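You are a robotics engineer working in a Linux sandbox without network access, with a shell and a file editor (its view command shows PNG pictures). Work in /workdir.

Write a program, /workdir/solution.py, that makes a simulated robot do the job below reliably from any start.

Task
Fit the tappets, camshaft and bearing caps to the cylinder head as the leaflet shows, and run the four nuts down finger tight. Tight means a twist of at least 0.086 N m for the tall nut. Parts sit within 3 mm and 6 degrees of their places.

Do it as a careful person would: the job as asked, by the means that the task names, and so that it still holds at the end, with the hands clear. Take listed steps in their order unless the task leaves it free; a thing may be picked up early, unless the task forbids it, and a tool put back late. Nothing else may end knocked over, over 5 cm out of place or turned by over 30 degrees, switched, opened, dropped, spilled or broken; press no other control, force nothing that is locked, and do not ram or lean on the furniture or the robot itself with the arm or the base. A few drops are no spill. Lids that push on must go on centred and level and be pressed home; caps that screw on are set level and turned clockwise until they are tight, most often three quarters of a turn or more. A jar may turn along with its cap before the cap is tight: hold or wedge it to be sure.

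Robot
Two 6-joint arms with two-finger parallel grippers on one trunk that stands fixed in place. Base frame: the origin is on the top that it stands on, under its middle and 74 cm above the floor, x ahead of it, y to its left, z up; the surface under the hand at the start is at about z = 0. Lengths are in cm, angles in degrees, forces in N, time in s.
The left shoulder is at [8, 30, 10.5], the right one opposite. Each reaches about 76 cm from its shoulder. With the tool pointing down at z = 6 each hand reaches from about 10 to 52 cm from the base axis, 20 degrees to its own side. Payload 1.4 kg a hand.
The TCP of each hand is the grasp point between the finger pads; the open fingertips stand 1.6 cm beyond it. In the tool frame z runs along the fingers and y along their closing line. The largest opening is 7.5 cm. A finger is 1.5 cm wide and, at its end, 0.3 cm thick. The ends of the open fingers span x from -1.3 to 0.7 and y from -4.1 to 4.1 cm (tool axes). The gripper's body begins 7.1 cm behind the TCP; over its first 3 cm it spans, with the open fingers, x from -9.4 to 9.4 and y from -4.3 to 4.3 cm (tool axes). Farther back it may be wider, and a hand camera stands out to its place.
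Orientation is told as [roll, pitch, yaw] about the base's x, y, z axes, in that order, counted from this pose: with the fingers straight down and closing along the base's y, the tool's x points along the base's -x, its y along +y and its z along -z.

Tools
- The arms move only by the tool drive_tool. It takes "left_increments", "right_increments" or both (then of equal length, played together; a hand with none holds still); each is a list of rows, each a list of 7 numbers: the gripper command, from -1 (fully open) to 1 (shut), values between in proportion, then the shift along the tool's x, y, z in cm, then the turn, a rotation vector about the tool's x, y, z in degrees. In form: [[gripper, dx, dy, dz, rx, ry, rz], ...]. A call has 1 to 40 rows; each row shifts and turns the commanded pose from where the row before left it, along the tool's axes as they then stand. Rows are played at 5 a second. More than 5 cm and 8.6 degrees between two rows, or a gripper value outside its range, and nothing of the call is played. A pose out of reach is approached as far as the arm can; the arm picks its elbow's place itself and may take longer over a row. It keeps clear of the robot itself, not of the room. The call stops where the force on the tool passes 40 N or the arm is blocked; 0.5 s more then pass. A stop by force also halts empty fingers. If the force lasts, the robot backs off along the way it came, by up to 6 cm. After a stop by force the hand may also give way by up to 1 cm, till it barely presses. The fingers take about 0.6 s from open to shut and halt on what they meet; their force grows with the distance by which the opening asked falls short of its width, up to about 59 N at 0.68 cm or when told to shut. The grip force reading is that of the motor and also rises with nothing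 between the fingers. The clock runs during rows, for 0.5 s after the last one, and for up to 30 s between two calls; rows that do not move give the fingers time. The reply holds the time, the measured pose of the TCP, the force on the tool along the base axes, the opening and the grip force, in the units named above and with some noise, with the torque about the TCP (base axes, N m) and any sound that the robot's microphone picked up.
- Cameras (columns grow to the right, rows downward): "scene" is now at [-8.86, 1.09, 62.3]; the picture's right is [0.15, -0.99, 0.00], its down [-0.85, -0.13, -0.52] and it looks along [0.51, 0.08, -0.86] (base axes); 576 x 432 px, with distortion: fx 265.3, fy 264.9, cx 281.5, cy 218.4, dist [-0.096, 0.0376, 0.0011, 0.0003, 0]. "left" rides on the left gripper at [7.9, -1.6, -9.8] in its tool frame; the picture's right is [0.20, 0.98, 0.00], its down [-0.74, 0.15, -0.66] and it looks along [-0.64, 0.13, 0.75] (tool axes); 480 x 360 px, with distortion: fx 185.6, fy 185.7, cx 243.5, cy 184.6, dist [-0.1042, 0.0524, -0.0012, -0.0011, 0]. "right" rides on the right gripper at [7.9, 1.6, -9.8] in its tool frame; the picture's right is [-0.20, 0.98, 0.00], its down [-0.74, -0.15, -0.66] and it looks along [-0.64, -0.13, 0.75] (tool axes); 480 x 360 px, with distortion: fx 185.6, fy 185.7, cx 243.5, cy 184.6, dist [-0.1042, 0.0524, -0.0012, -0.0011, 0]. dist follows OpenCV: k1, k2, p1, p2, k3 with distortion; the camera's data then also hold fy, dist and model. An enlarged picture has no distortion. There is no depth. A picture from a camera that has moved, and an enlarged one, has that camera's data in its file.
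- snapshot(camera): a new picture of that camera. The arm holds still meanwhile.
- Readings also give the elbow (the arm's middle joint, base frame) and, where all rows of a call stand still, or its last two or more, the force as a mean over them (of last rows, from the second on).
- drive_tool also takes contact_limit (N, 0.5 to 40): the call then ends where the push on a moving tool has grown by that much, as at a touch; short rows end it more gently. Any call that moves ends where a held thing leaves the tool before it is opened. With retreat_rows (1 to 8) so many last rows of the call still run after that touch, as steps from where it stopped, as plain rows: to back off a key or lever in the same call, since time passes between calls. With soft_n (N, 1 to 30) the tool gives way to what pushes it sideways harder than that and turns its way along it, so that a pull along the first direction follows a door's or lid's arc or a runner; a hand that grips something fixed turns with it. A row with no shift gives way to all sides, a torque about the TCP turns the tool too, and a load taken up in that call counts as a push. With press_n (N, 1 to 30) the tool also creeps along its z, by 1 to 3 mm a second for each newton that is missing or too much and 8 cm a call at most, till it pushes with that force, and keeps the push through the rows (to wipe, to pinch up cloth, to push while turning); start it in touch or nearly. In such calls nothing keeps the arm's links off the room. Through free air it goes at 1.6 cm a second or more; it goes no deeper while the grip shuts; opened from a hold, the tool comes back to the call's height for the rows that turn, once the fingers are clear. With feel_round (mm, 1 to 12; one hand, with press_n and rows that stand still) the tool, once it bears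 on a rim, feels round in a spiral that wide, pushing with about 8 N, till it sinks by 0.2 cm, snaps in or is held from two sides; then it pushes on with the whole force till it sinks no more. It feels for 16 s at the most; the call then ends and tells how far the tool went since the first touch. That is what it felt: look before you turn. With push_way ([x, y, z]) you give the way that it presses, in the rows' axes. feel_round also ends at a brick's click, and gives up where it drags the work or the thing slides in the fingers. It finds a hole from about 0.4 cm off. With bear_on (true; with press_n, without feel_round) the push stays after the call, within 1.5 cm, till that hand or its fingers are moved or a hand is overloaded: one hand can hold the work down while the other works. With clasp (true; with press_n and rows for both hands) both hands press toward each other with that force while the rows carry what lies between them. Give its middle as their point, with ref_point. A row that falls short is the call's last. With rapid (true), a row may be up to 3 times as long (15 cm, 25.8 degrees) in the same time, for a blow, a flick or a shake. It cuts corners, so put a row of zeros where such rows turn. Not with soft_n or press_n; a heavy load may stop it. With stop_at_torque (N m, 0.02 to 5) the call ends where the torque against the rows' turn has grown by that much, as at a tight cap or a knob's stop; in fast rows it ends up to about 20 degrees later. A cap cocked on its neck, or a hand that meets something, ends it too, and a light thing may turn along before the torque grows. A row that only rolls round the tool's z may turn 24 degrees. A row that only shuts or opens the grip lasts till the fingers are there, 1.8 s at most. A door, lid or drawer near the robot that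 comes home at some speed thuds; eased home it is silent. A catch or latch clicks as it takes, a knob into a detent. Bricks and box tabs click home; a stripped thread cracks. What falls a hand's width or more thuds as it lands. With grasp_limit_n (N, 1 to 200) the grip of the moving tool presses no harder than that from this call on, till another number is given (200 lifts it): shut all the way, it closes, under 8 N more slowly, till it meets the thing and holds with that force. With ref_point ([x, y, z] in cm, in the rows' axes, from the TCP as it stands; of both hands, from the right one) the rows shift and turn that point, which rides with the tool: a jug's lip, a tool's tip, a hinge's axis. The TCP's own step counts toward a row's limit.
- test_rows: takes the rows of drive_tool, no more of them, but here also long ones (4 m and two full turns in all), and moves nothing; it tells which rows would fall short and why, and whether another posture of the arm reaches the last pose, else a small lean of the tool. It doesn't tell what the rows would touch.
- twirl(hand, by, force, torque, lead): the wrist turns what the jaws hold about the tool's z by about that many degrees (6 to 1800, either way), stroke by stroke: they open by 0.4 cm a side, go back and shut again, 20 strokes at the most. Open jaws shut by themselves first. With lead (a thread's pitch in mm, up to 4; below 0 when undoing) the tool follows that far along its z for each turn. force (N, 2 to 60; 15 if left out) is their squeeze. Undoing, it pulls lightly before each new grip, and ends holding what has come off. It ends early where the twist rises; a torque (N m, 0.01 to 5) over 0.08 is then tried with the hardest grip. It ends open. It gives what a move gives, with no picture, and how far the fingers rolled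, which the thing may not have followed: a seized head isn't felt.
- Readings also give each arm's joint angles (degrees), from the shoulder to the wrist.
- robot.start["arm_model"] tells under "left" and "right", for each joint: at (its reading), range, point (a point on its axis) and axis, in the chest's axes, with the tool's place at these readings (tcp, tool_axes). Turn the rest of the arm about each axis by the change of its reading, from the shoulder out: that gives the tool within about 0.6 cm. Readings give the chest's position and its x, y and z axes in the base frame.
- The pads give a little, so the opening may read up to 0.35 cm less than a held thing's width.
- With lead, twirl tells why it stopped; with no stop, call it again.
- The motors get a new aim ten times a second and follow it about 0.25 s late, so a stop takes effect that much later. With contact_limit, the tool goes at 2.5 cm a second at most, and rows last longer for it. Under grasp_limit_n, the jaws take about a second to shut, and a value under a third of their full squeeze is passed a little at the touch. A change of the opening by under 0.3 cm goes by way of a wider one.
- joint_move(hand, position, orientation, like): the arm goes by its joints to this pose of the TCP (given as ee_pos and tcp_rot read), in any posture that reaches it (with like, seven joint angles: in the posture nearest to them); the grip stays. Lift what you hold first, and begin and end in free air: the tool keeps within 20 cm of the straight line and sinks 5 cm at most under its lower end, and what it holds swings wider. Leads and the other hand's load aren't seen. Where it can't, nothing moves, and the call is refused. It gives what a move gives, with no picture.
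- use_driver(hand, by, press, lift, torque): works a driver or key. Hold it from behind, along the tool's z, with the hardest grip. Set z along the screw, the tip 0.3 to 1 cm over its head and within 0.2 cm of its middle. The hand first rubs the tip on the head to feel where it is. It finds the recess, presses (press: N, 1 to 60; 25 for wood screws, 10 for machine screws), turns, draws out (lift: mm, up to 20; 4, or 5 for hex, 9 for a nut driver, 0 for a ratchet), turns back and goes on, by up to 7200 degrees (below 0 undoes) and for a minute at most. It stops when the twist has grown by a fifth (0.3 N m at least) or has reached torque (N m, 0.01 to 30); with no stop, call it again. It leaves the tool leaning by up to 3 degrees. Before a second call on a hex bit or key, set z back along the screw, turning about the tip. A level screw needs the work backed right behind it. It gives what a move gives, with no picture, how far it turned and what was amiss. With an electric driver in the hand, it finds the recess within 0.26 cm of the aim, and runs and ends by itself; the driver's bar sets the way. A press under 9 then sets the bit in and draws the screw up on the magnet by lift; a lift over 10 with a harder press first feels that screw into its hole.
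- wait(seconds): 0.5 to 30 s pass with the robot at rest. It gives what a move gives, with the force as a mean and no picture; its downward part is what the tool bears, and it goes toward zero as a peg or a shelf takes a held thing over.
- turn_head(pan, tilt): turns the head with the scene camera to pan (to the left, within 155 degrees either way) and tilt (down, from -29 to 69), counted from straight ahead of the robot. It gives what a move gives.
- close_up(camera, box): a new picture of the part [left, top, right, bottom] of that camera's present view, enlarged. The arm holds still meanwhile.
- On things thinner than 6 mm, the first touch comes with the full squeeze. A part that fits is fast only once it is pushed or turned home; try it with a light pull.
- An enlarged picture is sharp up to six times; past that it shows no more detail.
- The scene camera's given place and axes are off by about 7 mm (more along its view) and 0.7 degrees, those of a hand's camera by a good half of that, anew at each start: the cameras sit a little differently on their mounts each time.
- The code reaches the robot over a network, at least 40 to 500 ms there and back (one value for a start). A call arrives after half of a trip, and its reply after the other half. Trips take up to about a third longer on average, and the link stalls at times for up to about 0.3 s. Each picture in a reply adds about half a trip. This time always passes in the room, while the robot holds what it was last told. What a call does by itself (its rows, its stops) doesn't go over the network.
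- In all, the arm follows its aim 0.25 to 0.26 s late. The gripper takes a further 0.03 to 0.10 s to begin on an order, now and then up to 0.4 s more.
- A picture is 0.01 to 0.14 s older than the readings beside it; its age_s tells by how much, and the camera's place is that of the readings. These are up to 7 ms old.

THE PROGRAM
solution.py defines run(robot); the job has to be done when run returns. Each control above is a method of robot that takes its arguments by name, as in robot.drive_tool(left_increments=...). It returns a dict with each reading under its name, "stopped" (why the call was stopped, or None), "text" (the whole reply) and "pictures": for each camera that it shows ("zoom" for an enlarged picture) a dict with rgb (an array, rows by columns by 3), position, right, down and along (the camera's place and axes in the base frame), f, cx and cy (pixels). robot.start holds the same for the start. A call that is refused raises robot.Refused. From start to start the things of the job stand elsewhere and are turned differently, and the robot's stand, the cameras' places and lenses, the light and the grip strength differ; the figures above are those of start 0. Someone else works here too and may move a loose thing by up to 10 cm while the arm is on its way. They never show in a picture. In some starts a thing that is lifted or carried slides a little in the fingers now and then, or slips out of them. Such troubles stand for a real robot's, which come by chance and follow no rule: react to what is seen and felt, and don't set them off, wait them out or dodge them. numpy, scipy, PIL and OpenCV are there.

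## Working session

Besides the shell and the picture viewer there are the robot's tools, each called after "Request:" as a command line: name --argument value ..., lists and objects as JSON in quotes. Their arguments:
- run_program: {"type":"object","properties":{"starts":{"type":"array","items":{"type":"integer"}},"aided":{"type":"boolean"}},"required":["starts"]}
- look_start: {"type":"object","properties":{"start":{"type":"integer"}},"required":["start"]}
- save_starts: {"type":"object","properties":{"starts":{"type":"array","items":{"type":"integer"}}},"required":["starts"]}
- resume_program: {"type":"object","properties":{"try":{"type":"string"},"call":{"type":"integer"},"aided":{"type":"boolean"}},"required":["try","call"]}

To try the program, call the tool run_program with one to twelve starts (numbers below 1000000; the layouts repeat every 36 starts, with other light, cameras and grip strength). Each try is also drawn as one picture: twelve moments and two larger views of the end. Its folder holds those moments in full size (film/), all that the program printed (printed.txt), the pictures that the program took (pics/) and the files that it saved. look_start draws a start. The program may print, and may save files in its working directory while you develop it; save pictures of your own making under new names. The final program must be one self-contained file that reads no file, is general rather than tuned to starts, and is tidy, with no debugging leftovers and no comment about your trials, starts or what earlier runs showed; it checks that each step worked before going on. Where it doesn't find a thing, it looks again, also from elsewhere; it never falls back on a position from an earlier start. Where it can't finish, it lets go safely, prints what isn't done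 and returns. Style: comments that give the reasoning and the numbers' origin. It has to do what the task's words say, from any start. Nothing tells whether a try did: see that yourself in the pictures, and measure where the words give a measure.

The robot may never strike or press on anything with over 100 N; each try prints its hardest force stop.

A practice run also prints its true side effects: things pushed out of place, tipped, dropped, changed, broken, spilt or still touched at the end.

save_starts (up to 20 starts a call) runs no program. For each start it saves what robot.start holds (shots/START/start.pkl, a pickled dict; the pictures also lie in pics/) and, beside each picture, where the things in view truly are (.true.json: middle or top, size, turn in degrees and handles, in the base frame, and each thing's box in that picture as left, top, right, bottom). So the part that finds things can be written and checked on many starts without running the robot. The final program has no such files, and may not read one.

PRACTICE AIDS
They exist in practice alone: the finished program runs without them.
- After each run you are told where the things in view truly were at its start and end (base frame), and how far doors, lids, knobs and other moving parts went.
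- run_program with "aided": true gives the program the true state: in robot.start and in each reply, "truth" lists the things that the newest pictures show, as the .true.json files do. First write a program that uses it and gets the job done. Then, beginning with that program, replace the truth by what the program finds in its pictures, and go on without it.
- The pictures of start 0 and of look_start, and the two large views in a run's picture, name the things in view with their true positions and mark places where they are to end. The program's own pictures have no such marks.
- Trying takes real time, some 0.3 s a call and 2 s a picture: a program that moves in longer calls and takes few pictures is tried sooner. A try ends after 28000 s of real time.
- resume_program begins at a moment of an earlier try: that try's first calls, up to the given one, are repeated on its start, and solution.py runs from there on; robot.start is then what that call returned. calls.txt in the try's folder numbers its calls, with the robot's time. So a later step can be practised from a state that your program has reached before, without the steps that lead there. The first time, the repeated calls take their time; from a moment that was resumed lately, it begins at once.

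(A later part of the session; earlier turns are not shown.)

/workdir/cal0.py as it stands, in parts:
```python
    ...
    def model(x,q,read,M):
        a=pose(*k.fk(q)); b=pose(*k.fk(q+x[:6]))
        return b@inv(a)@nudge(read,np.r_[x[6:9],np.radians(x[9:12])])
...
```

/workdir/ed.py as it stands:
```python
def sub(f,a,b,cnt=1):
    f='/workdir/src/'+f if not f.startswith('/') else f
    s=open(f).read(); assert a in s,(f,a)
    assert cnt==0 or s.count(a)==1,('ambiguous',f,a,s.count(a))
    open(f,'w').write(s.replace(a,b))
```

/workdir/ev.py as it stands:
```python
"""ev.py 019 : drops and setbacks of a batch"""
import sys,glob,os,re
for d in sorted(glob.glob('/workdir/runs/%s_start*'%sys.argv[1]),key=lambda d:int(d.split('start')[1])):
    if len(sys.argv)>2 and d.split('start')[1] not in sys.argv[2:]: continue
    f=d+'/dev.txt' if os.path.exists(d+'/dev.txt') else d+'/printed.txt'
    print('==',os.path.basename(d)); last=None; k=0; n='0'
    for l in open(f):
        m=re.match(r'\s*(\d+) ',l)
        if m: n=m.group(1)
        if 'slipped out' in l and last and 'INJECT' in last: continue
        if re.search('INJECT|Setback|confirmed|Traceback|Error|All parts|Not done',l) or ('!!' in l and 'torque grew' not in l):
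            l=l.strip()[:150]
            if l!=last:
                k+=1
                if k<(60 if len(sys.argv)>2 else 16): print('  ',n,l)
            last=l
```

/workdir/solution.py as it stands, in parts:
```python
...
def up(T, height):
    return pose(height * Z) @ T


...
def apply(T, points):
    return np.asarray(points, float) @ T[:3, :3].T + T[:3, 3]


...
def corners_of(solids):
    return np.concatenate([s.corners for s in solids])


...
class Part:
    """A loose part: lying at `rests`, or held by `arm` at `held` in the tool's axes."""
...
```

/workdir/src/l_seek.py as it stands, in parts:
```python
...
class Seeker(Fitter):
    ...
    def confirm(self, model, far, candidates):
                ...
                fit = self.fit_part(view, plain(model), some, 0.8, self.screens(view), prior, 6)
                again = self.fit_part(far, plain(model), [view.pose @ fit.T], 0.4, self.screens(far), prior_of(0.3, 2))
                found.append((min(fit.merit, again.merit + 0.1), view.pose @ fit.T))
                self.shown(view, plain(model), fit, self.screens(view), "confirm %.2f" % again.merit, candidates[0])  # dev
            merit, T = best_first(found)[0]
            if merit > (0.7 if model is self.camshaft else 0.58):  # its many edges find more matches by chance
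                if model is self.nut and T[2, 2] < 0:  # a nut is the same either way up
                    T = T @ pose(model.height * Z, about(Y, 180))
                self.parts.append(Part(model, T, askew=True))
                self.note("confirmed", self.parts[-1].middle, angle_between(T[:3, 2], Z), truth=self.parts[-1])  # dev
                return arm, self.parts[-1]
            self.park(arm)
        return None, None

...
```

```bash
cd /workdir && grep -v "sees\|^   [0-9]* \(stage\|shut\|lifted\|hover\|peck\|seat\|set down\)" runs/027_start37/dev.txt | cut -c1-220 | tail -60; cat inj2.py /tmp/mode.py
```

```text
      cap [ 62.50  30.54   0.41] yaw 73 tilt 90 (array([ 0.00, -0.16, -0.69]), -37.0, 90)
Setback: no hand can stand the cap up.
835 t1589 TROUBLE at ['step', 'fit_next'] [('left', array([ 25.99,  37.78,  17.37])), ('right', array([ 26.31, -37.14,  16.71]))] 
846 t1597 patches (array([ 62.61,  29.04,   1.20]), np.float64(38.2), np.float64(20.0)) 
856 t1641 confirmed [ 62.56  30.53   0.30] 89.84 [('bearing', [62.5, 30.7, 1.1], -37.0, 90)]
858 t1646 survey: missing [] head [ 31.00   0.25] -0.06 cpu 578.70 
      cap [ 7.84 -7.95  0.86] yaw -161 tilt 0 (array([-0.06, -0.05, -0.04]), 19.0, 0)
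      nut [ 15.59  22.52   0.73] yaw 96 tilt 0 (array([-0.01, -0.08,  0.03]), 96.0, 0)
      nut [ 14.26 -20.18   0.73] yaw 90 tilt 0 (array([-0.04, -0.08,  0.03]), 30.0, 0)
      nut [ 32.00  31.81   0.70] yaw 148 tilt 0 (array([ 0.00, -0.09,  0.00]), -92.0, 0)
      nut [19.30 -9.15  0.73] yaw 98 tilt 0 (array([-0.10, -0.05,  0.03]), 158.0, 0)
      cap [ 62.56  30.53   0.30] yaw 65 tilt 90 (array([ 0.06, -0.17, -0.80]), -37.0, 90)
Setback: no hand can stand the cap up.
858 t1646 TROUBLE at ['step', 'fit_next'] [('left', array([ 25.89,  37.76,  17.36])), ('right', array([ 26.31, -37.14,  16.71]))] 
869 t1655 patches (array([ 62.62,  29.01,   1.20]), np.float64(38.1), np.float64(20.0)) 
880 t1695 confirmed [ 62.64  30.38   0.29] 90.23 [('bearing', [62.5, 30.7, 1.1], -37.0, 90)]
882 t1701 survey: missing [] head [ 31.00   0.25] -0.06 cpu 611.15 
      cap [ 7.84 -7.95  0.86] yaw -161 tilt 0 (array([-0.06, -0.05, -0.04]), 19.0, 0)
      nut [ 15.59  22.51   0.73] yaw 96 tilt 0 (array([-0.01, -0.09,  0.03]), 96.0, 0)
      nut [ 32.00  31.81   0.70] yaw 88 tilt 0 (array([ 0.00, -0.09,  0.00]), -92.0, 0)
      nut [ 14.26 -20.18   0.73] yaw 90 tilt 0 (array([-0.04, -0.08,  0.03]), 30.0, 0)
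      nut [19.30 -9.15  0.73] yaw 98 tilt 0 (array([-0.10, -0.05,  0.03]), 158.0, 0)
      cap [ 62.64  30.38   0.29] yaw 114 tilt 90 (array([ 0.14, -0.32, -0.81]), -37.0, 90)
Setback: no hand can stand the cap up.
882 t1701 TROUBLE at ['step', 'fit_next'] [('left', array([ 25.94,  37.82,  17.20])), ('right', array([ 26.31, -37.14,  16.71]))] 
893 t1709 patches (array([ 62.57,  28.98,   1.20]), np.float64(37.7), np.float64(19.9)) 
912 t1762 confirmed [ 62.63  30.46   0.23] 89.71 [('bearing', [62.5, 30.7, 1.1], -37.0, 90)]
914 t1768 survey: missing [] head [ 31.00   0.25] -0.06 cpu 645.19 
      cap [ 7.84 -7.96  0.85] yaw -161 tilt 0 (array([-0.06, -0.06, -0.05]), 19.0, 0)
      nut [ 15.59  22.51   0.74] yaw 96 tilt 0 (array([-0.01, -0.09,  0.04]), 96.0, 0)
      nut [ 14.26 -20.18   0.73] yaw 90 tilt 0 (array([-0.04, -0.08,  0.03]), 30.0, 0)
      nut [ 32.00  31.81   0.70] yaw 88 tilt 0 (array([-0.00, -0.09,  0.00]), -92.0, 0)
      nut [19.30 -9.15  0.73] yaw 98 tilt 0 (array([-0.10, -0.05,  0.03]), 158.0, 0)
      cap [ 62.63  30.46   0.23] yaw 63 tilt 90 (array([ 0.13, -0.24, -0.87]), -37.0, 90)
Setback: no hand can stand the cap up.
914 t1768 TROUBLE at ['step', 'fit_next'] [('left', array([ 25.95,  37.78,  17.39])), ('right', array([ 26.31, -37.14,  16.71]))] 
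925 t1776 patches (array([ 62.64,  29.03,   1.20]), np.float64(37.5), np.float64(20.0)) 
952 t1840 confirmed [ 62.70  30.58   0.36] 89.64 [('bearing', [62.5, 30.7, 1.1], -37.0, 90)]
954 t1845 survey: missing [] head [ 31.00   0.25] -0.06 cpu 680.21 
      cap [ 7.84 -7.95  0.86] yaw -161 tilt 0 (array([-0.06, -0.05, -0.04]), 19.0, 0)
      nut [ 15.59  22.51   0.74] yaw 96 tilt 0 (array([-0.01, -0.09,  0.04]), 96.0, 0)
      nut [ 14.26 -20.18   0.72] yaw 90 tilt 0 (array([-0.04, -0.08,  0.02]), 30.0, 0)
      nut [ 32.00  31.81   0.70] yaw 88 tilt 0 (array([-0.00, -0.09,  0.00]), -92.0, 0)
      nut [19.30 -9.15  0.73] yaw 98 tilt 0 (array([-0.10, -0.05,  0.03]), 158.0, 0)
      cap [ 62.70  30.58   0.36] yaw 65 tilt 90 (array([ 0.20, -0.12, -0.74]), -37.0, 90)
Setback: no hand can stand the cap up.
954 t1845 TROUBLE at ['step', 'fit_next'] [('left', array([ 25.93,  37.74,  17.27])), ('right', array([ 26.31, -37.14,  16.71]))] 
965 t1854 patches (array([ 62.62,  29.02,   1.20]), np.float64(38.1), np.float64(19.9)) 
986 t1908 confirmed [ 62.49  30.50   0.36] 90.06 [('bearing', [62.5, 30.7, 1.1], -37.0, 90)]
988 t1914 survey: missing [] head [ 31.00   0.25] -0.06 cpu 714.48 
      cap [ 7.84 -7.95  0.86] yaw -161 tilt 0 (array([-0.06, -0.05, -0.04]), 19.0, 0)
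      nut [ 15.59  22.52   0.73] yaw 96 tilt 0 (array([-0.01, -0.08,  0.03]), 96.0, 0)
      nut [ 32.00  31.82   0.70] yaw 147 tilt 0 (array([ 0.00, -0.08, -0.00]), -92.0, 0)
      nut [ 14.26 -20.18   0.73] yaw 90 tilt 0 (array([-0.04, -0.08,  0.03]), 30.0, 0)
      nut [19.30 -9.15  0.73] yaw 98 tilt 0 (array([-0.10, -0.05,  0.03]), 158.0, 0)
      cap [ 62.49  30.50   0.36] yaw 90 tilt 90 (array([-0.01, -0.20, -0.74]), -37.0, 90)
Setback: no hand can stand the cap up.
988 t1914 TROUBLE at ['step', 'fit_next'] [('left', array([ 25.89,  37.70,  17.28])), ('right', array([ 26.31, -37.14,  16.71]))] 
Not done: the cap at -6.0 cm is not fitted; the cap at 6.0 cm is not fitted; the nut at -2.8, -6.0 cm is not fitted; the nut at -2.8, 6.0 cm is not fitted; the nut at 2.8, -6.0 cm is not fitted; the nut at 2.8, 6.0 cm is
real 2706 cpu 721


# ---- dev: open the fingers on the way, to practise finding fallen parts
import zlib as _z
_ONLY=None; _DROPS=1; _CHANCE=0.6; _SKIP_NUTS=True; _SEED=0
_carry=Handler.carry
def carry(s,arm,part,held):
    if not hasattr(s,'dice'): s.dice=np.random.default_rng(_z.crc32(np.asarray(s.robot.start['pictures']['scene']['rgb']).tobytes())+_SEED); s.tried={}
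    if arm.load is None:
        key=sum(bool(p.place) for p in s.parts); n=s.tried.get(key,0)
        arm.fuse=n<_DROPS and s.dice.random()<_CHANCE
        arm.dice=s.dice; arm.what=part.model.name; s.tried[key]=n+1
        if arm.fuse and _DROPS>1: s.setbacks=0; s.doubted=[]
    _carry(s,arm,part,held)
Handler.carry=carry
_travel=Arm.travel
def travel(s,goal,solids,margin=1.5,step=3.5):
    if s.load is None or not getattr(s,'fuse',False): return _travel(s,goal,solids,margin,step)
    s.fuse=False; way=s.route(goal,solids,margin)
    if way is None: raise Trouble('no way')
    q=np.r_[[s.aim],way_of([s.aim,*s.aims_for(way)])]
    T=s.chain.tool(q); d=np.array([gap(a,b) for a,b in zip(T,T[1:])])
    rows=np.r_[0,np.cumsum(np.maximum(np.linalg.norm(d[:,:3],axis=1)/3.3,np.degrees(np.linalg.norm(d[:,3:],axis=1))/8))]
    k=min(s.dice.uniform(1,11),rows[-1]-0.5*s.dice.random()); at=[np.searchsorted(rows,min(r,rows[-1])) for r in np.r_[np.arange(0.9,k,0.9),k,k+1]]
    load,s.load=s.load,None
    s.drive(list(q[at]),[0]*(len(at)-1)+[s.opening+1.6],step)
    s.aim=s.aim-(s.command(s.q)-s.q); s.weight=0.0
    print('   INJECT drop',s.what,'at',s.tool()[:3,3],'row %.1f of %.1f'%(k,rows[-1]),flush=True)
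    s.drive([s.aim]*3,[0]*3); s.load=load
    raise Trouble("a part slipped out of the fingers")
Arm.travel=travel
def run_down(s,nut): nut.tight=True
if _SKIP_NUTS: Fitter.run_down=run_down
_init=Job.__init__
def init(s,robot):
    _init(s,robot)
    if _ONLY: s.places=[p for p in s.places if any(w in p.name for w in _ONLY)]
Job.__init__=init
_CHANCE=0.5; _SEED=7
```

```bash
cd /workdir && cat t56.py stt.py; ls states; cat rl.py | head -60
```

```text
from stt import *
cv2.setNumThreads(1)
job,robot=state('023_1_583')
job.allowed=lambda *a:True; job.unknown=[]
for a in job.arms.values(): a.q=parked(a).astype(float); a.snags=[]
job.setbacks=0
job.parts=[p for p in job.parts if p.model is not job.cap]
for rank in (1,2):
  for k in range(4):
    sl,_=job.slots(Part(job.cap,np.eye(4)),10,[job.cap.lies[rank][0]])
    part=Part(job.cap,sl[0]); job.parts.append(part); out=[]
    for i in range(5):
        if job.upright(part): break
        t=time.time(); move,o=job.plan_righting(part)
        if not move: out.append(None); break
        g=part.pose@move.grasp; e=move.end@move.hold
        out.append('%s c%.1f lean %.0f>%.0f %s %.1fs'%(move.arm.side[0],move.cost,angle_between(g[:3,2],-Z),angle_between(e[:3,2],-Z),o[2,:3].round(),time.time()-t)); part.rests=o
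    print(rank,out); job.parts.remove(part)
"""job,robot=state('023_9_411') : a recorded state in the present source, its robot replaying the log from there"""
from rl import *
import io
for k in('shown','note','say','surveyed','troubled'): setattr(Cell,k,lambda s,*a,**k:None)
class Replay:
    def __init__(s,calls,n): s.calls,s.n=calls,n
    def __getattr__(s,name):
        def call(**kw):
            s.n+=1
            assert s.calls[s.n][0]==name,(s.n,name,s.calls[s.n][0])
            return unpack(s.calls[s.n][2])
        return call
def state(name):
    a,b,n=name.split('_'); robot=Replay(load(a+':'+b)[0],int(n))
    class U(pickle.Unpickler):
        def find_class(u,m,k): return G[k] if m=='sol' else super().find_class(m,k)
        def persistent_load(u,k): return robot if k=='robot' else G[k]
    job=U(open('/workdir/states/%s.pkl'%name,'rb')).load()
    for m in job.wanted: m.__init__(*((m.name,m.radius) if 'tappet' in m.name else ()))
    return job,robot
023_1_583.pkl
023_9_411.pkl
fallen.pkl
"""run logs: rl.py RUN n n n  -> fits at these calls drawn to v/a.png"""
from dev import *
import cv2
G=load_src(); globals().update(G)
def runpath(r): return r if os.path.isdir(r) else glob.glob('/workdir/runs/%s*_start%s'%tuple(r.split(':')))[0]
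def unpack(r):
    r=dict(r)
    if r.get('pictures'): r['pictures']={k:dict(p,rgb=cv2.imdecode(p['rgb'],1)) for k,p in r['pictures'].items()}
    return r
def load(run):
    calls,fits=[],[]
    with open(runpath(run)+'/log.pkl','rb') as f:
        while True:
            try: x=pickle.load(f)
            except Exception: break
            if x[0]=='fit': fits.append(dict(x[2],n=x[1]))
            else: calls.append(x)
    return calls,fits
MODELS={'large tappet':Tappet('large tappet',1.45),'small tappet':Tappet('small tappet',1.2),'nut':Nut(),'cap':Cap(),'camshaft':Camshaft(),'Head':Head(),'Leaflet':Leaflet()}
def view_at(calls,n):
    p=unpack(calls[n][2])['pictures']; return View(p.get('zoom') or list(p.values())[0])
def fit_view(calls,f):
    n=f['n']
    while not calls[n][2].get('pictures'): n-=1
    v=view_at(calls,n); v.pose=f['pose']; m=MODELS[f['name']]
    return v,(plain(m) if f['plain'] else m),[Solid(c,p) for c,p in f['screens']]
def show(items,cols=3,scale=1.2,raw=False):
    imgs,labels=[],[]
    for run,ns in items:
        calls,fits=load(run)
        for n in ns:
            F=[f for f in fits if f['n']==n]
            if F:
                f=max(F,key=lambda f:f['score']); v,m,s=fit_view(calls,f)
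                im=draw(v,m,f['T'],s,scale,G) if not raw else cv2.resize(v.rgb,None,fx=scale,fy=scale); labels.append('%s %d %s %.2f'%(run,n,f['name'],f['score']))
            else: im=cv2.resize(view_at(calls,n).rgb,None,fx=scale,fy=scale); labels.append('%s %d'%(run,n))
            imgs.append(cv2.resize(im,(int(480*scale),int(360*scale)),interpolation=cv2.INTER_AREA))
    sheet('/workdir/v/a.png',imgs,cols,labels)
if __name__=='__main__':
    items=[]; raw=False; scale=1.1; cols=3
    for a in sys.argv[1:]:
        if a=='raw': raw=True
        elif a.startswith('x'): scale=float(a[1:])
        elif a.startswith('c'): cols=int(a[1:])
        elif ':' in a: items.append((a,[]))
        else: items[-1][1].append(int(a))
    show(items,cols,scale,raw)
```

```bash
cd /workdir && grep -n "sees cap" runs/027_start37/dev.txt | awk -F: '$1>0' | sed -n '1,400p' | awk '$2>=836 && $2<=858' | cut -c1-200 | head -50; grep -n "INJECT" runs/027_start37/dev.txt; python3 rl.py raw x1.1 c3 027:37 839 840 841 845 855 856
```

```text
893:     839 scene sees cap rank 0 merit 0.27 covered 0.33 0.32 186 
895:     839 scene sees cap rank 1 merit 0.10 covered 0.31 0.29 186 
897:     839 scene sees cap rank 2 merit 0.29 covered 0.33 0.33 202 
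898:     839 scene sees cap rank 3 merit 0.11 covered 0.35 0.30 186 
899:     840 scene sees cap rank 0 merit 0.73 covered 1.00 0.76 186 
901:     840 scene sees cap rank 1 merit 0.35 covered 1.00 0.52 186 
902:     840 scene sees cap rank 2 merit 0.56 covered 1.00 0.58 202 
903:     840 scene sees cap rank 3 merit 0.20 covered 0.50 0.27 202 
909:     847 scene sees cap fallen rank merit 0.43 overlap 0.46 0.59 186 
910:     847 scene sees cap fallen rank merit 0.45 overlap 0.47 0.78 186 
911:     847 scene sees cap fallen rank merit 0.47 overlap 0.49 0.61 202 
912:     847 scene sees cap fallen rank merit 0.39 overlap 0.41 0.61 186 
913:     847 scene sees cap fallen rank merit 0.25 overlap 0.27 0.79 186 
914:     847 scene sees cap fallen rank merit 0.24 overlap 0.27 0.79 186 
915:     847 scene sees cap fallen rank merit 0.43 overlap 0.94 0.91 146 
916:     847 scene sees cap fallen rank merit 0.07 overlap 0.25 0.74 202 
917:     847 scene sees cap fallen rank merit 0.46 overlap 0.48 0.61 202 
918:     847 scene sees cap fallen rank merit 0.39 overlap 0.44 0.77 186 
919:     847 scene sees cap fallen rank merit 0.46 overlap 0.48 0.60 186 
920:     847 scene sees cap fallen rank merit 0.47 overlap 0.48 0.61 202 
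921:     847 scene sees cap fallen rank merit 0.44 overlap 0.46 0.60 186 
922:     847 scene sees cap fallen rank merit 0.39 overlap 0.45 0.77 186 
923:     847 scene sees cap fallen rank merit 0.47 overlap 0.49 0.60 202 
924:     847 scene sees cap fallen rank merit 0.47 overlap 0.49 0.61 202 
925:     847 scene sees cap fallen rank merit 0.48 overlap 0.49 0.61 202 
926:     847 scene sees cap fallen rank merit 0.44 overlap 0.57 0.49 152 
927:     848 scene sees cap fallen rank merit 0.06 overlap 1.00 0.13 186 
928:     849 scene sees cap fallen rank merit 0.80 overlap 1.00 0.84 186 
929:     850 scene sees cap fallen rank merit 0.80 overlap 1.00 0.84 186 
930:     851 scene sees cap fallen rank merit 0.82 overlap 1.00 0.85 186 
932:     856 left sees cap confirm 0.77 0.82 186 [ 0.73  0.65  1.30] [-1.01 -2.66  2.30]
62:   INJECT drop large tappet at [40.16 -6.70 17.34] row 3.7 of 12.2
409:   INJECT drop large tappet at [ 38.55  25.38  12.59] row 7.7 of 19.1
542:   INJECT drop small tappet at [ 37.44  15.68  12.20] row 3.6 of 7.3
626:   INJECT drop camshaft at [31.20 -0.02 15.27] row 7.8 of 7.9
730:   INJECT drop cap at [ 32.24  13.11  16.15] row 8.6 of 12.3
```

View /workdir/v/a.png

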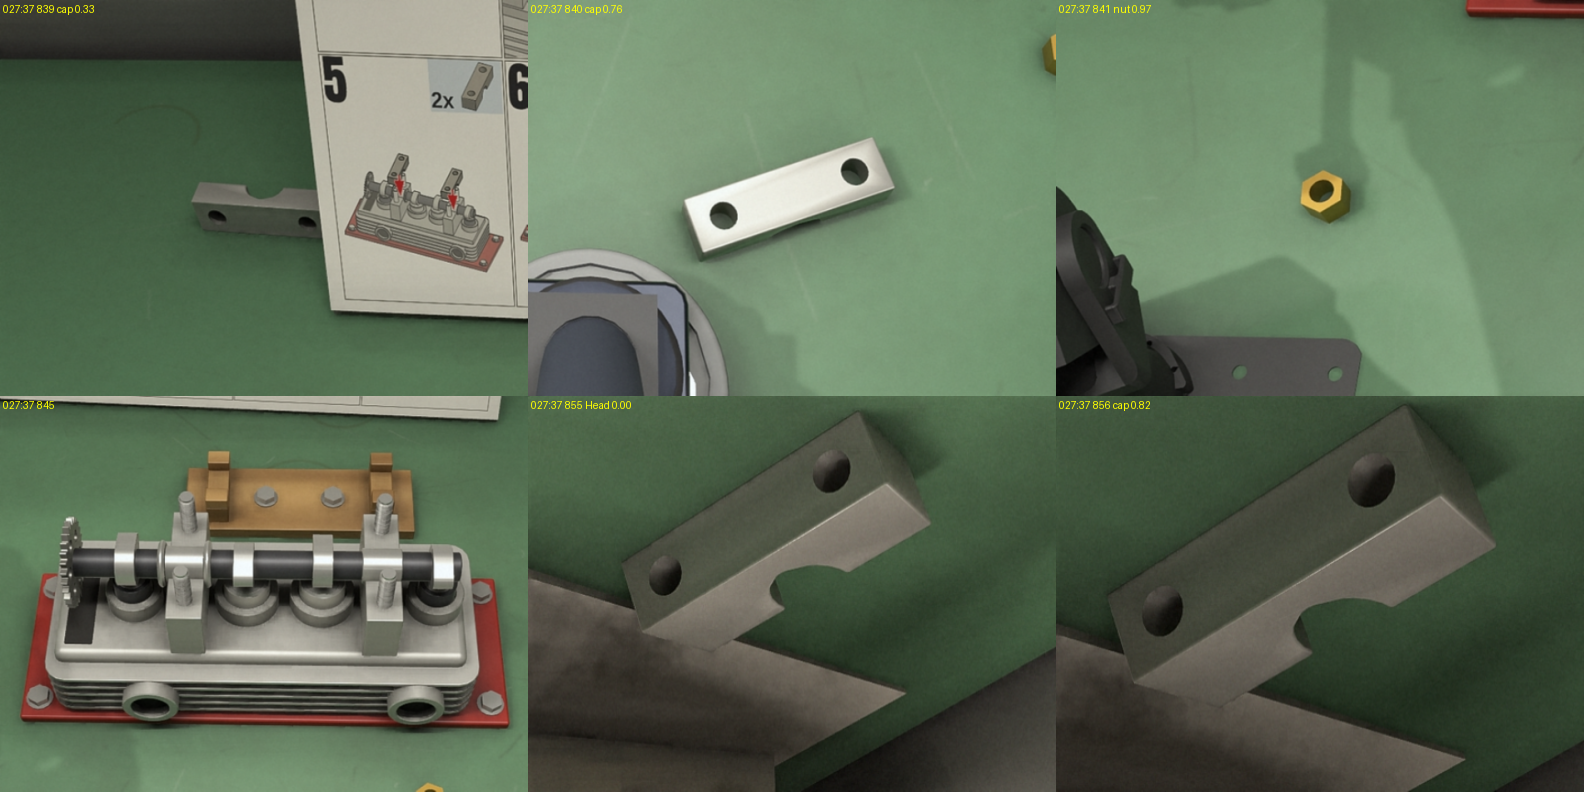

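```bash
cd /workdir && python3 - <<'E'
from ed import sub
sub('l_seek.py','''                self.parts.append(Part(model, T, askew=True))
''','''                sunk = min(apply(T, corners_of(model.solids))[:, 2].min(), 0)  # it can't reach into the mat
                self.parts.append(Part(model, up(T, -sunk), askew=True))
''')
E
./build.sh final && awk 'length>120' solution.py | wc -l; python3 -m pyflakes solution.py 2>&1 | head; ./build.sh dev
```

```text
2738 solution.py
0
python3.13: No module named pyflakes
2830 solution.py
```

Request:
run_program --starts '[74,75,76,77,78,80,82,83,84,85,86,87]' --aided true

```text
start 74: the program ran to its end; ended at 1699 s after 1056 calls; force stops 0; side effects: none; picture: runs/028_start74/film.png
truly, at the start (base frame, cm): small black tappet middle [19.4, -35.9, 1.3], turned 101.0 degrees; large bright tappet middle [26.5, -27.7, 1.3], turned 161.0 degrees; large bright tappet middle [43.5, 20.5, 1.3], turned -96.0 degrees; small black tappet middle [36.5, 16.2, 1.3], turned -36.0 degrees; bearing cap middle [13.4, 16.7, 0.9], turned -114.0 degrees; camshaft middle [44.0, -4.3, 3.7], turned -90.0 degrees; tall nut middle [41.6, 37.1, 0.7], turned 22.0 degrees; tall nut middle [36.1, 29.2, 0.7], turned 174.0 degrees; tall nut middle [23.5, -16.1, 0.7], turned -61.0 degrees; tall nut middle [55.5, -25.9, 0.7], turned -158.0 degrees; leaflet middle [65.4, -0.1, 13.3], turned -86.0 degrees
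truly, at the end (base frame, cm): small black tappet middle [31.0, -14.3, 7.3], turned -154.0 degrees; large bright tappet middle [31.0, -7.1, 7.3], turned -137.0 degrees; large bright tappet middle [31.0, -2.3, 7.3], turned -141.0 degrees; small black tappet middle [31.0, 4.9, 7.3], turned -51.0 degrees; bearing cap middle [31.0, 1.3, 10.9], turned -90.0 degrees; bearing cap middle [31.0, -10.7, 10.9], turned 90.0 degrees; camshaft middle [31.0, -3.4, 10.0], turned -90.0 degrees; tall nut middle [33.8, 1.3, 12.5], turned -45.0 degrees; tall nut middle [28.2, 1.3, 12.5], turned 76.0 degrees; tall nut middle [33.8, -10.7, 12.5], turned -45.0 degrees; tall nut middle [28.2, -10.7, 12.5], turned -104.0 degrees
All parts are fitted and the four nuts are tight.
real 2485 cpu 49

start 75: the program ran to its end; ended at 2026 s after 1092 calls; force stops 0; side effects: none; picture: runs/028_start75/film.png
truly, at the start (base frame, cm): small black tappet middle [49.2, -42.4, 1.3], turned 32.0 degrees; large bright tappet middle [22.8, -50.8, 1.3], turned 135.0 degrees; large bright tappet middle [33.7, 21.4, 1.3], turned 65.0 degrees; small black tappet middle [49.1, -3.1, 1.3], turned 45.0 degrees; bearing cap middle [12.3, 16.1, 0.9], turned -74.0 degrees; bearing cap middle [17.3, -28.6, 0.9], turned -162.0 degrees; camshaft middle [37.4, 2.9, 2.3], turned 100.0 degrees; tall nut middle [48.2, 25.5, 0.7], turned -119.0 degrees; tall nut middle [49.7, 19.5, 0.7], turned -5.0 degrees; tall nut middle [37.2, -40.8, 0.7], turned 35.0 degrees; tall nut middle [39.0, -35.2, 0.7], turned -171.0 degrees; leaflet middle [64.8, -3.9, 13.3], turned -84.0 degrees
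truly, at the end (base frame, cm): small black tappet middle [31.0, -5.1, 7.3], turned 92.0 degrees; large bright tappet middle [31.0, -17.1, 7.3], turned -134.0 degrees; large bright tappet middle [31.0, -12.3, 7.3], turned 34.0 degrees; small black tappet middle [31.0, -24.3, 7.3], turned 30.0 degrees; bearing cap middle [31.0, -8.8, 10.9], turned -90.0 degrees; bearing cap middle [31.0, -20.7, 10.9], turned -90.0 degrees; camshaft middle [31.0, -13.4, 10.0], turned -90.0 degrees; tall nut middle [28.2, -8.7, 12.5], turned -165.0 degrees; tall nut middle [33.8, -8.7, 12.5], turned -46.0 degrees; tall nut middle [28.2, -20.7, 12.5], turned 14.0 degrees; tall nut middle [33.8, -20.7, 12.5], turned -165.0 degrees
All parts are fitted and the four nuts are tight.
real 2637 cpu 50

start 76: the program ran to its end; ended at 1739 s after 1088 calls; force stops 0; side effects: none; picture: runs/028_start76/film.png
truly, at the start (base frame, cm): small black tappet middle [42.9, -31.5, 1.3], turned -99.0 degrees; large bright tappet middle [35.8, -23.5, 1.3], turned 160.0 degrees; large bright tappet middle [31.0, 26.4, 1.3], turned -44.0 degrees; small black tappet middle [13.7, -3.6, 1.3], turned 134.0 degrees; bearing cap middle [32.8, 17.3, 0.9], turned -113.0 degrees; bearing cap middle [40.1, -44.4, 0.9], turned -74.0 degrees; camshaft middle [44.0, -4.3, 3.7], turned -90.0 degrees; tall nut middle [33.6, 35.0, 0.7], turned -103.0 degrees; tall nut middle [12.9, 13.4, 0.7], turned -84.0 degrees; tall nut middle [29.4, -32.0, 0.7], turned -99.0 degrees; tall nut middle [26.4, -26.3, 0.7], turned 120.0 degrees; leaflet middle [62.8, -8.9, 13.3], turned -83.0 degrees
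truly, at the end (base frame, cm): small black tappet middle [31.0, -14.3, 7.3], turned -68.0 degrees; large bright tappet middle [31.0, -7.1, 7.3], turned -154.0 degrees; large bright tappet middle [31.0, -2.3, 7.3], turned -87.0 degrees; small black tappet middle [31.0, 4.9, 7.3], turned 165.0 degrees; bearing cap middle [30.9, 1.3, 10.9], turned -90.0 degrees; bearing cap middle [31.0, -10.7, 10.9], turned -91.0 degrees; camshaft middle [31.0, -3.4, 10.0], turned -90.0 degrees; tall nut middle [28.2, 1.3, 12.5], turned -163.0 degrees; tall nut middle [33.8, 1.3, 12.5], turned -108.0 degrees; tall nut middle [28.2, -10.7, 12.5], turned -44.0 degrees; tall nut middle [33.8, -10.7, 12.5], turned 135.0 degrees
All parts are fitted and the four nuts are tight.
real 2532 cpu 58

start 77: the program ran to its end; ended at 1737 s after 1079 calls; force stops 0; side effects: none; picture: runs/028_start77/film.png
truly, at the start (base frame, cm): small black tappet middle [44.3, -33.3, 1.3], turned 21.0 degrees; large bright tappet middle [15.2, -25.1, 1.3], turned 40.0 degrees; large bright tappet middle [39.8, 23.9, 1.3], turned -177.0 degrees; small black tappet middle [47.6, 23.8, 1.3], turned -73.0 degrees; bearing cap middle [18.0, -10.6, 0.9], turned 70.0 degrees; bearing cap middle [34.0, -26.6, 0.9], turned -28.0 degrees; camshaft middle [41.9, 12.4, 2.1], turned -27.0 degrees; tall nut middle [39.6, 36.0, 0.7], turned 134.0 degrees; tall nut middle [30.1, 27.1, 0.7], turned 113.0 degrees; tall nut middle [23.9, -30.9, 0.7], turned 82.0 degrees; tall nut middle [50.8, -23.0, 0.7], turned -167.0 degrees; leaflet middle [64.5, -4.1, 13.3], turned -90.0 degrees
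truly, at the end (base frame, cm): small black tappet middle [31.0, -14.3, 7.3], turned 66.0 degrees; large bright tappet middle [31.0, -7.1, 7.3], turned 101.0 degrees; large bright tappet middle [31.0, -2.3, 7.3], turned 152.0 degrees; small black tappet middle [31.0, 4.9, 7.3], turned -103.0 degrees; bearing cap middle [30.9, 1.3, 10.9], turned 90.0 degrees; bearing cap middle [31.0, -10.7, 10.9], turned -90.0 degrees; camshaft middle [31.0, -3.4, 10.0], turned -90.0 degrees; tall nut middle [33.8, 1.3, 12.5], turned 76.0 degrees; tall nut middle [28.2, 1.3, 12.5], turned 76.0 degrees; tall nut middle [28.2, -10.7, 12.5], turned 135.0 degrees; tall nut middle [33.8, -10.7, 12.5], turned -107.0 degrees
All parts are fitted and the four nuts are tight.
real 2403 cpu 48

start 78: the program ran to its end; ended at 1879 s after 1167 calls; force stops 0; side effects: none; picture: runs/028_start78/film.png
truly, at the start (base frame, cm): small black tappet middle [50.0, -2.0, 1.3], turned 177.0 degrees; large bright tappet middle [38.5, -14.4, 1.3], turned -159.0 degrees; large bright tappet middle [36.4, 48.2, 1.3], turned -160.0 degrees; small black tappet middle [27.9, 37.6, 1.3], turned 171.0 degrees; bearing cap middle [37.9, 35.6, 0.9], turned -164.0 degrees; bearing cap middle [12.1, 14.2, 0.9], turned -105.0 degrees; camshaft middle [44.0, 10.7, 3.7], turned -90.0 degrees; tall nut middle [21.4, 15.5, 0.7], turned 29.0 degrees; tall nut middle [29.3, 31.1, 0.7], turned -117.0 degrees; tall nut middle [59.0, -11.0, 0.7], turned 43.0 degrees; tall nut middle [24.9, -22.3, 0.7], turned -171.0 degrees; leaflet middle [65.1, 19.7, 13.3], turned -89.0 degrees
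truly, at the end (base frame, cm): small black tappet middle [31.0, 0.7, 7.3], turned -168.0 degrees; large bright tappet middle [31.0, 7.9, 7.3], turned -81.0 degrees; large bright tappet middle [31.0, 12.7, 7.3], turned 140.0 degrees; small black tappet middle [31.0, 19.9, 7.3], turned 112.0 degrees; bearing cap middle [31.0, 16.3, 10.9], turned -90.0 degrees; bearing cap middle [31.0, 4.3, 10.9], turned -90.0 degrees; camshaft middle [31.0, 11.6, 10.0], turned -90.0 degrees; tall nut middle [33.8, 16.3, 12.5], turned 14.0 degrees; tall nut middle [28.2, 16.3, 12.5], turned -169.0 degrees; tall nut middle [33.8, 4.3, 12.5], turned 72.0 degrees; tall nut middle [28.2, 4.3, 12.5], turned -105.0 degrees; leaflet middle [65.1, 19.7, 13.3], turned -89.0 degrees
All parts are fitted and the four nuts are tight.
real 2538 cpu 82

start 80: the program ran to its end; ended at 1675 s after 998 calls; force stops 0; side effects: none; picture: runs/028_start80/film.png
truly, at the start (base frame, cm): small black tappet middle [31.6, -41.2, 1.3], turned 9.0 degrees; large bright tappet middle [50.6, -7.4, 1.3], turned -22.0 degrees; large bright tappet middle [20.2, 14.4, 1.3], turned 108.0 degrees; small black tappet middle [49.0, 20.4, 1.3], turned -173.0 degrees; bearing cap middle [40.7, 25.6, 0.9], turned -64.0 degrees; bearing cap middle [40.6, -22.5, 0.9], turned -77.0 degrees; camshaft middle [44.0, -4.3, 3.7], turned -90.0 degrees; tall nut middle [44.4, 33.0, 0.7], turned 53.0 degrees; tall nut middle [43.8, 10.8, 0.7], turned -88.0 degrees; tall nut middle [38.5, -34.4, 0.7], turned -178.0 degrees; tall nut middle [56.1, -28.7, 0.7], turned 171.0 degrees; leaflet middle [64.3, -3.1, 13.3], turned -89.0 degrees
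truly, at the end (base frame, cm): small black tappet middle [31.0, -14.3, 7.3], turned 84.0 degrees; large bright tappet middle [31.0, -7.1, 7.3], turned -7.0 degrees; large bright tappet middle [31.0, -2.3, 7.3], turned 78.0 degrees; small black tappet middle [31.0, 4.9, 7.3], turned 157.0 degrees; bearing cap middle [30.9, 1.4, 10.9], turned -90.0 degrees; bearing cap middle [31.0, -10.8, 10.9], turned -90.0 degrees; camshaft middle [31.0, -3.3, 10.0], turned -90.0 degrees; tall nut middle [28.2, 1.3, 12.5], turned -45.0 degrees; tall nut middle [33.8, 1.3, 12.5], turned -105.0 degrees; tall nut middle [28.2, -10.7, 12.5], turned -103.0 degrees; tall nut middle [33.8, -10.7, 12.5], turned -166.0 degrees
All parts are fitted and the four nuts are tight.
real 2293 cpu 47

start 82: the program ran to its end; ended at 2013 s after 1099 calls; force stops 0; side effects: none; picture: runs/028_start82/film.png
truly, at the start (base frame, cm): small black tappet middle [41.7, -8.0, 1.3], turned 142.0 degrees; large bright tappet middle [12.4, -21.8, 1.3], turned 109.0 degrees; large bright tappet middle [34.7, 48.7, 1.3], turned 174.0 degrees; small black tappet middle [19.9, 16.9, 1.3], turned 122.0 degrees; bearing cap middle [49.6, 26.4, 0.9], turned 80.0 degrees; bearing cap middle [15.6, 1.6, 0.9], turned -84.0 degrees; camshaft middle [38.9, 12.3, 2.2], turned 92.0 degrees; tall nut middle [13.9, 13.6, 0.7], turned -40.0 degrees; tall nut middle [24.6, 31.0, 0.7], turned 124.0 degrees; tall nut middle [36.6, -18.7, 0.7], turned 152.0 degrees; tall nut middle [48.9, -9.2, 0.7], turned -11.0 degrees; leaflet middle [63.6, -6.0, 13.3], turned -88.0 degrees
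truly, at the end (base frame, cm): small black tappet middle [31.0, -4.3, 7.3], turned 157.0 degrees; large bright tappet middle [31.0, 2.9, 7.3], turned -163.0 degrees; large bright tappet middle [31.0, 7.7, 7.3], turned 99.0 degrees; small black tappet middle [31.0, 14.9, 7.3], turned 108.0 degrees; bearing cap middle [30.9, 11.3, 10.9], turned 90.0 degrees; bearing cap middle [30.9, -0.7, 10.9], turned -90.0 degrees; camshaft middle [31.0, 6.7, 10.0], turned -90.0 degrees; tall nut middle [33.8, 11.3, 12.5], turned -108.0 degrees; tall nut middle [28.2, 11.3, 12.5], turned 13.0 degrees; tall nut middle [28.2, -0.7, 12.5], turned -164.0 degrees; tall nut middle [33.8, -0.7, 12.5], turned 14.0 degrees
All parts are fitted and the four nuts are tight.
real 2623 cpu 52

start 83: the program ran to its end; ended at 1817 s after 1489 calls; force stops 0; side effects: none; picture: runs/028_start83/film.png
truly, at the start (base frame, cm): small black tappet middle [36.3, -43.3, 1.3], turned 159.0 degrees; large bright tappet middle [25.0, -33.3, 1.3], turned -160.0 degrees; large bright tappet middle [35.1, 29.0, 1.3], turned -26.0 degrees; bearing cap middle [26.0, 21.6, 0.9], turned 104.0 degrees; bearing cap middle [41.7, -20.3, 0.9], turned -7.0 degrees; camshaft middle [43.6, 16.0, 2.0], turned 95.0 degrees; tall nut middle [3.6, 17.3, 0.7], turned -171.0 degrees; tall nut middle [43.6, -9.2, 0.7], turned 70.0 degrees; tall nut middle [16.0, -8.7, 0.7], turned 15.0 degrees; leaflet middle [61.9, 3.0, 13.3], turned -89.0 degrees
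truly, at the end (base frame, cm): small black tappet middle [26.0, -9.3, 7.3], turned -126.0 degrees; large bright tappet middle [26.0, -2.1, 7.3], turned -85.0 degrees; large bright tappet middle [26.0, 2.7, 7.3], turned -86.0 degrees; small black tappet middle [26.0, 9.9, 7.3], turned -121.0 degrees; bearing cap middle [25.9, 6.3, 10.9], turned 90.0 degrees; bearing cap middle [26.0, -5.8, 10.9], turned -90.0 degrees; camshaft middle [26.0, 1.7, 10.0], turned -90.0 degrees; tall nut middle [23.2, 6.3, 12.5], turned -168.0 degrees; tall nut middle [28.8, -5.7, 12.5], turned -108.0 degrees; tall nut middle [23.2, -5.7, 12.5], turned 135.0 degrees; tall nut middle [28.8, 6.3, 12.5], turned 15.0 degrees
All parts are fitted and the four nuts are tight.
real 2668 cpu 130

start 84: the program ran to its end; ended at 1791 s after 1064 calls; force stops 0; side effects: none; picture: runs/028_start84/film.png
truly, at the start (base frame, cm): small black tappet middle [12.4, 1.8, 1.3], turned 75.0 degrees; large bright tappet middle [32.8, -26.7, 1.3], turned 26.0 degrees; large bright tappet middle [41.5, 21.5, 1.3], turned -151.0 degrees; small black tappet middle [30.9, 46.6, 1.3], turned 167.0 degrees; bearing cap middle [33.4, 33.4, 0.9], turned -79.0 degrees; bearing cap middle [16.1, 11.6, 0.9], turned -3.0 degrees; camshaft middle [49.9, 7.5, 2.0], turned -91.0 degrees; tall nut middle [32.7, 39.0, 0.7], turned -158.0 degrees; tall nut middle [30.3, 27.7, 0.7], turned -169.0 degrees; tall nut middle [45.4, -23.2, 0.7], turned 39.0 degrees; tall nut middle [49.1, -11.2, 0.7], turned 73.0 degrees; leaflet middle [65.3, 4.6, 13.3], turned -94.0 degrees
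truly, at the end (base frame, cm): small black tappet middle [31.0, -4.3, 7.3], turned 45.0 degrees; large bright tappet middle [31.0, 2.9, 7.3], turned 72.0 degrees; large bright tappet middle [31.0, 7.7, 7.3], turned 163.0 degrees; small black tappet middle [31.0, 14.9, 7.3], turned 93.0 degrees; bearing cap middle [31.0, 11.3, 10.9], turned -90.0 degrees; bearing cap middle [30.9, -0.7, 10.9], turned -90.0 degrees; camshaft middle [31.0, 6.7, 10.0], turned -90.0 degrees; tall nut middle [28.2, 11.3, 12.5], turned 76.0 degrees; tall nut middle [33.8, 11.3, 12.5], turned 136.0 degrees; tall nut middle [28.2, -0.7, 12.5], turned 72.0 degrees; tall nut middle [33.8, -0.7, 12.5], turned 74.0 degrees
All parts are fitted and the four nuts are tight.
real 2404 cpu 49

start 85: the program ran to its end; ended at 1730 s after 1047 calls; force stops 0; side effects: none; picture: runs/028_start85/film.png
truly, at the start (base frame, cm): small black tappet middle [40.2, -27.9, 1.3], turned -128.0 degrees; large bright tappet middle [44.9, -21.1, 1.3], turned -17.0 degrees; large bright tappet middle [24.5, 42.7, 1.3], turned 106.0 degrees; small black tappet middle [18.6, 13.8, 1.3], turned 124.0 degrees; bearing cap middle [42.1, 30.8, 0.9], turned 83.0 degrees; bearing cap middle [14.1, 8.5, 0.9], turned -178.0 degrees; camshaft middle [44.0, 5.7, 3.7], turned -90.0 degrees; tall nut middle [20.9, 26.4, 0.7], turned 176.0 degrees; tall nut middle [38.4, 44.2, 0.7], turned -30.0 degrees; tall nut middle [37.0, -17.5, 0.7], turned 139.0 degrees; tall nut middle [43.6, -15.8, 0.7], turned -159.0 degrees; leaflet middle [64.6, 6.3, 13.3], turned -92.0 degrees
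truly, at the end (base frame, cm): small black tappet middle [31.0, -4.3, 7.3], turned -82.0 degrees; large bright tappet middle [31.0, 2.9, 7.3], turned 14.0 degrees; large bright tappet middle [31.0, 7.7, 7.3], turned 32.0 degrees; small black tappet middle [31.0, 14.9, 7.3], turned 137.0 degrees; bearing cap middle [31.1, -0.7, 10.9], turned 90.0 degrees; bearing cap middle [30.9, 11.3, 10.9], turned -90.0 degrees; camshaft middle [31.0, 6.7, 10.0], turned -90.0 degrees; tall nut middle [33.8, 11.3, 12.5], turned 75.0 degrees; tall nut middle [28.2, 11.3, 12.5], turned -103.0 degrees; tall nut middle [28.2, -0.7, 12.5], turned 134.0 degrees; tall nut middle [33.8, -0.7, 12.5], turned -107.0 degrees
All parts are fitted and the four nuts are tight.
real 2496 cpu 48

start 86: the program ran to its end; ended at 1767 s after 1410 calls; force stops 0; side effects: none; picture: runs/028_start86/film.png
truly, at the start (base frame, cm): small black tappet middle [17.3, -49.1, 1.3], turned 6.0 degrees; large bright tappet middle [32.9, -52.7, 1.3], turned -14.0 degrees; large bright tappet middle [28.2, 26.1, 1.3], turned 57.0 degrees; small black tappet middle [0.5, 14.4, 1.3], turned -112.0 degrees; bearing cap middle [25.6, 15.0, 0.9], turned 114.0 degrees; bearing cap middle [25.1, -38.0, 0.9], turned -58.0 degrees; camshaft middle [34.0, -14.3, 3.7], turned -90.0 degrees; tall nut middle [40.0, 7.0, 0.7], turned 58.0 degrees; tall nut middle [32.4, 2.9, 0.7], turned 64.0 degrees; tall nut middle [6.8, -12.3, 0.7], turned -83.0 degrees; tall nut middle [37.5, -39.1, 0.7], turned 135.0 degrees; leaflet middle [55.9, -15.4, 13.3], turned -93.0 degrees
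truly, at the end (base frame, cm): small black tappet middle [21.0, -24.3, 7.3], turned 51.0 degrees; large bright tappet middle [21.0, -17.1, 7.3], turned 77.0 degrees; large bright tappet middle [21.0, -12.3, 7.3], turned -19.0 degrees; small black tappet middle [21.0, -5.1, 7.3], turned -98.0 degrees; bearing cap middle [20.9, -8.7, 10.9], turned 90.0 degrees; bearing cap middle [21.0, -20.8, 10.9], turned -90.0 degrees; camshaft middle [21.0, -13.3, 10.0], turned -90.0 degrees; tall nut middle [18.2, -20.7, 12.5], turned -48.0 degrees; tall nut middle [18.2, -8.7, 12.5], turned 16.0 degrees; tall nut middle [23.8, -8.7, 12.5], turned 75.0 degrees; tall nut middle [23.8, -20.7, 12.5], turned 136.0 degrees; leaflet middle [55.9, -15.4, 13.3], turned -93.0 degrees
All parts are fitted and the four nuts are tight.
real 2578 cpu 75

start 87: the program ran to its end; ended at 2031 s after 1049 calls; force stops 0; side effects: none; picture: runs/028_start87/film.png
truly, at the start (base frame, cm): small black tappet middle [42.2, -55.4, 1.3], turned -21.0 degrees; large bright tappet middle [55.0, -46.7, 1.3], turned 172.0 degrees; large bright tappet middle [13.0, 13.3, 1.3], turned -154.0 degrees; small black tappet middle [47.9, 23.2, 1.3], turned -141.0 degrees; bearing cap middle [13.4, -4.7, 0.9], turned -57.0 degrees; bearing cap middle [19.3, -14.7, 0.9], turned 18.0 degrees; camshaft middle [44.0, -14.3, 3.7], turned -90.0 degrees; tall nut middle [47.6, 14.4, 0.7], turned 18.0 degrees; tall nut middle [33.2, 18.0, 0.7], turned 29.0 degrees; tall nut middle [50.1, -29.2, 0.7], turned 151.0 degrees; tall nut middle [13.8, -47.4, 0.7], turned 62.0 degrees; leaflet middle [66.0, -15.8, 13.3], turned -93.0 degrees
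truly, at the end (base frame, cm): small black tappet middle [31.0, -24.3, 7.3], turned -5.0 degrees; large bright tappet middle [31.0, -12.3, 7.3], turned -128.0 degrees; large bright tappet middle [31.0, -17.1, 7.3], turned 161.0 degrees; small black tappet middle [31.0, -5.1, 7.3], turned 174.0 degrees; bearing cap middle [31.0, -20.7, 10.9], turned -90.0 degrees; bearing cap middle [31.0, -8.7, 10.9], turned -90.0 degrees; camshaft middle [31.0, -13.3, 10.0], turned -90.0 degrees; tall nut middle [28.2, -8.7, 12.5], turned -44.0 degrees; tall nut middle [33.8, -8.7, 12.5], turned 14.0 degrees; tall nut middle [33.8, -20.7, 12.5], turned 137.0 degrees; tall nut middle [28.2, -20.7, 12.5], turned 136.0 degrees; leaflet middle [66.0, -15.8, 13.3], turned -93.0 degrees
All parts are fitted and the four nuts are tight.
real 2783 cpu 55
```

```bash
cd /workdir && python3 ev.py 028 && cp -r src src_028
```

```text
== 028_start74
   1053 All parts are fitted and the four nuts are tight.
== 028_start75
   872 Setback: a nut is not where it should be.
   1088 All parts are fitted and the four nuts are tight.
== 028_start76
   260 Setback: a cap is not where it should be.
   1085 All parts are fitted and the four nuts are tight.
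== 028_start77
   863 Setback: a nut is not where it should be.
   1076 All parts are fitted and the four nuts are tight.
== 028_start78
   125 125 !! ['stopped in row 8 (right hand): the held thing left the tool; the commanded pose is now the measured one']
   125 Setback: a part slipped out of the fingers.
   1164 All parts are fitted and the four nuts are tight.
== 028_start80
   240 Setback: a cap is not where it should be.
   995 All parts are fitted and the four nuts are tight.
== 028_start82
   1096 All parts are fitted and the four nuts are tight.
== 028_start83
   179 Setback: no hand can bring the small tappet.
   1250 Setback: the hand does not get to the nut.
   1262 1262 !! ["right hand out of reach, approached as far as the arm can: row 2 (row 2: the arm would meet the robot's body; short by 0.6 cm and 1.0 degree
   1262 Setback: the hand does not get to the nut.
   1263 1263 !! ['right hand out of reach, approached as far as the arm can: row 3 (row 3: the arm would meet the other arm; short by 1.1 cm and 0.0 degrees)'
   1264 1264 !! ['right hand out of reach, approached as far as the arm can: row 3 (row 3: the arm would meet the other arm; short by 1.3 cm and 2.0 degrees)'
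   1276 Setback: the hand does not get to the nut.
   1349 1349 !! ['the left forearm leant on something, up to 10 N']
   1351 1351 !! ['the left forearm leant on something, up to 11 N']
   1352 1352 !! ['the left forearm leant on something, up to 5 N']
   1484 All parts are fitted and the four nuts are tight.
== 028_start84
   1060 All parts are fitted and the four nuts are tight.
== 028_start85
   1043 All parts are fitted and the four nuts are tight.
== 028_start86
   1001 Setback: a nut is not where it should be.
   1407 All parts are fitted and the four nuts are tight.
== 028_start87
   101 Setback: a large tappet is not where it should be.
   1045 All parts are fitted and the four nuts are tight.
```

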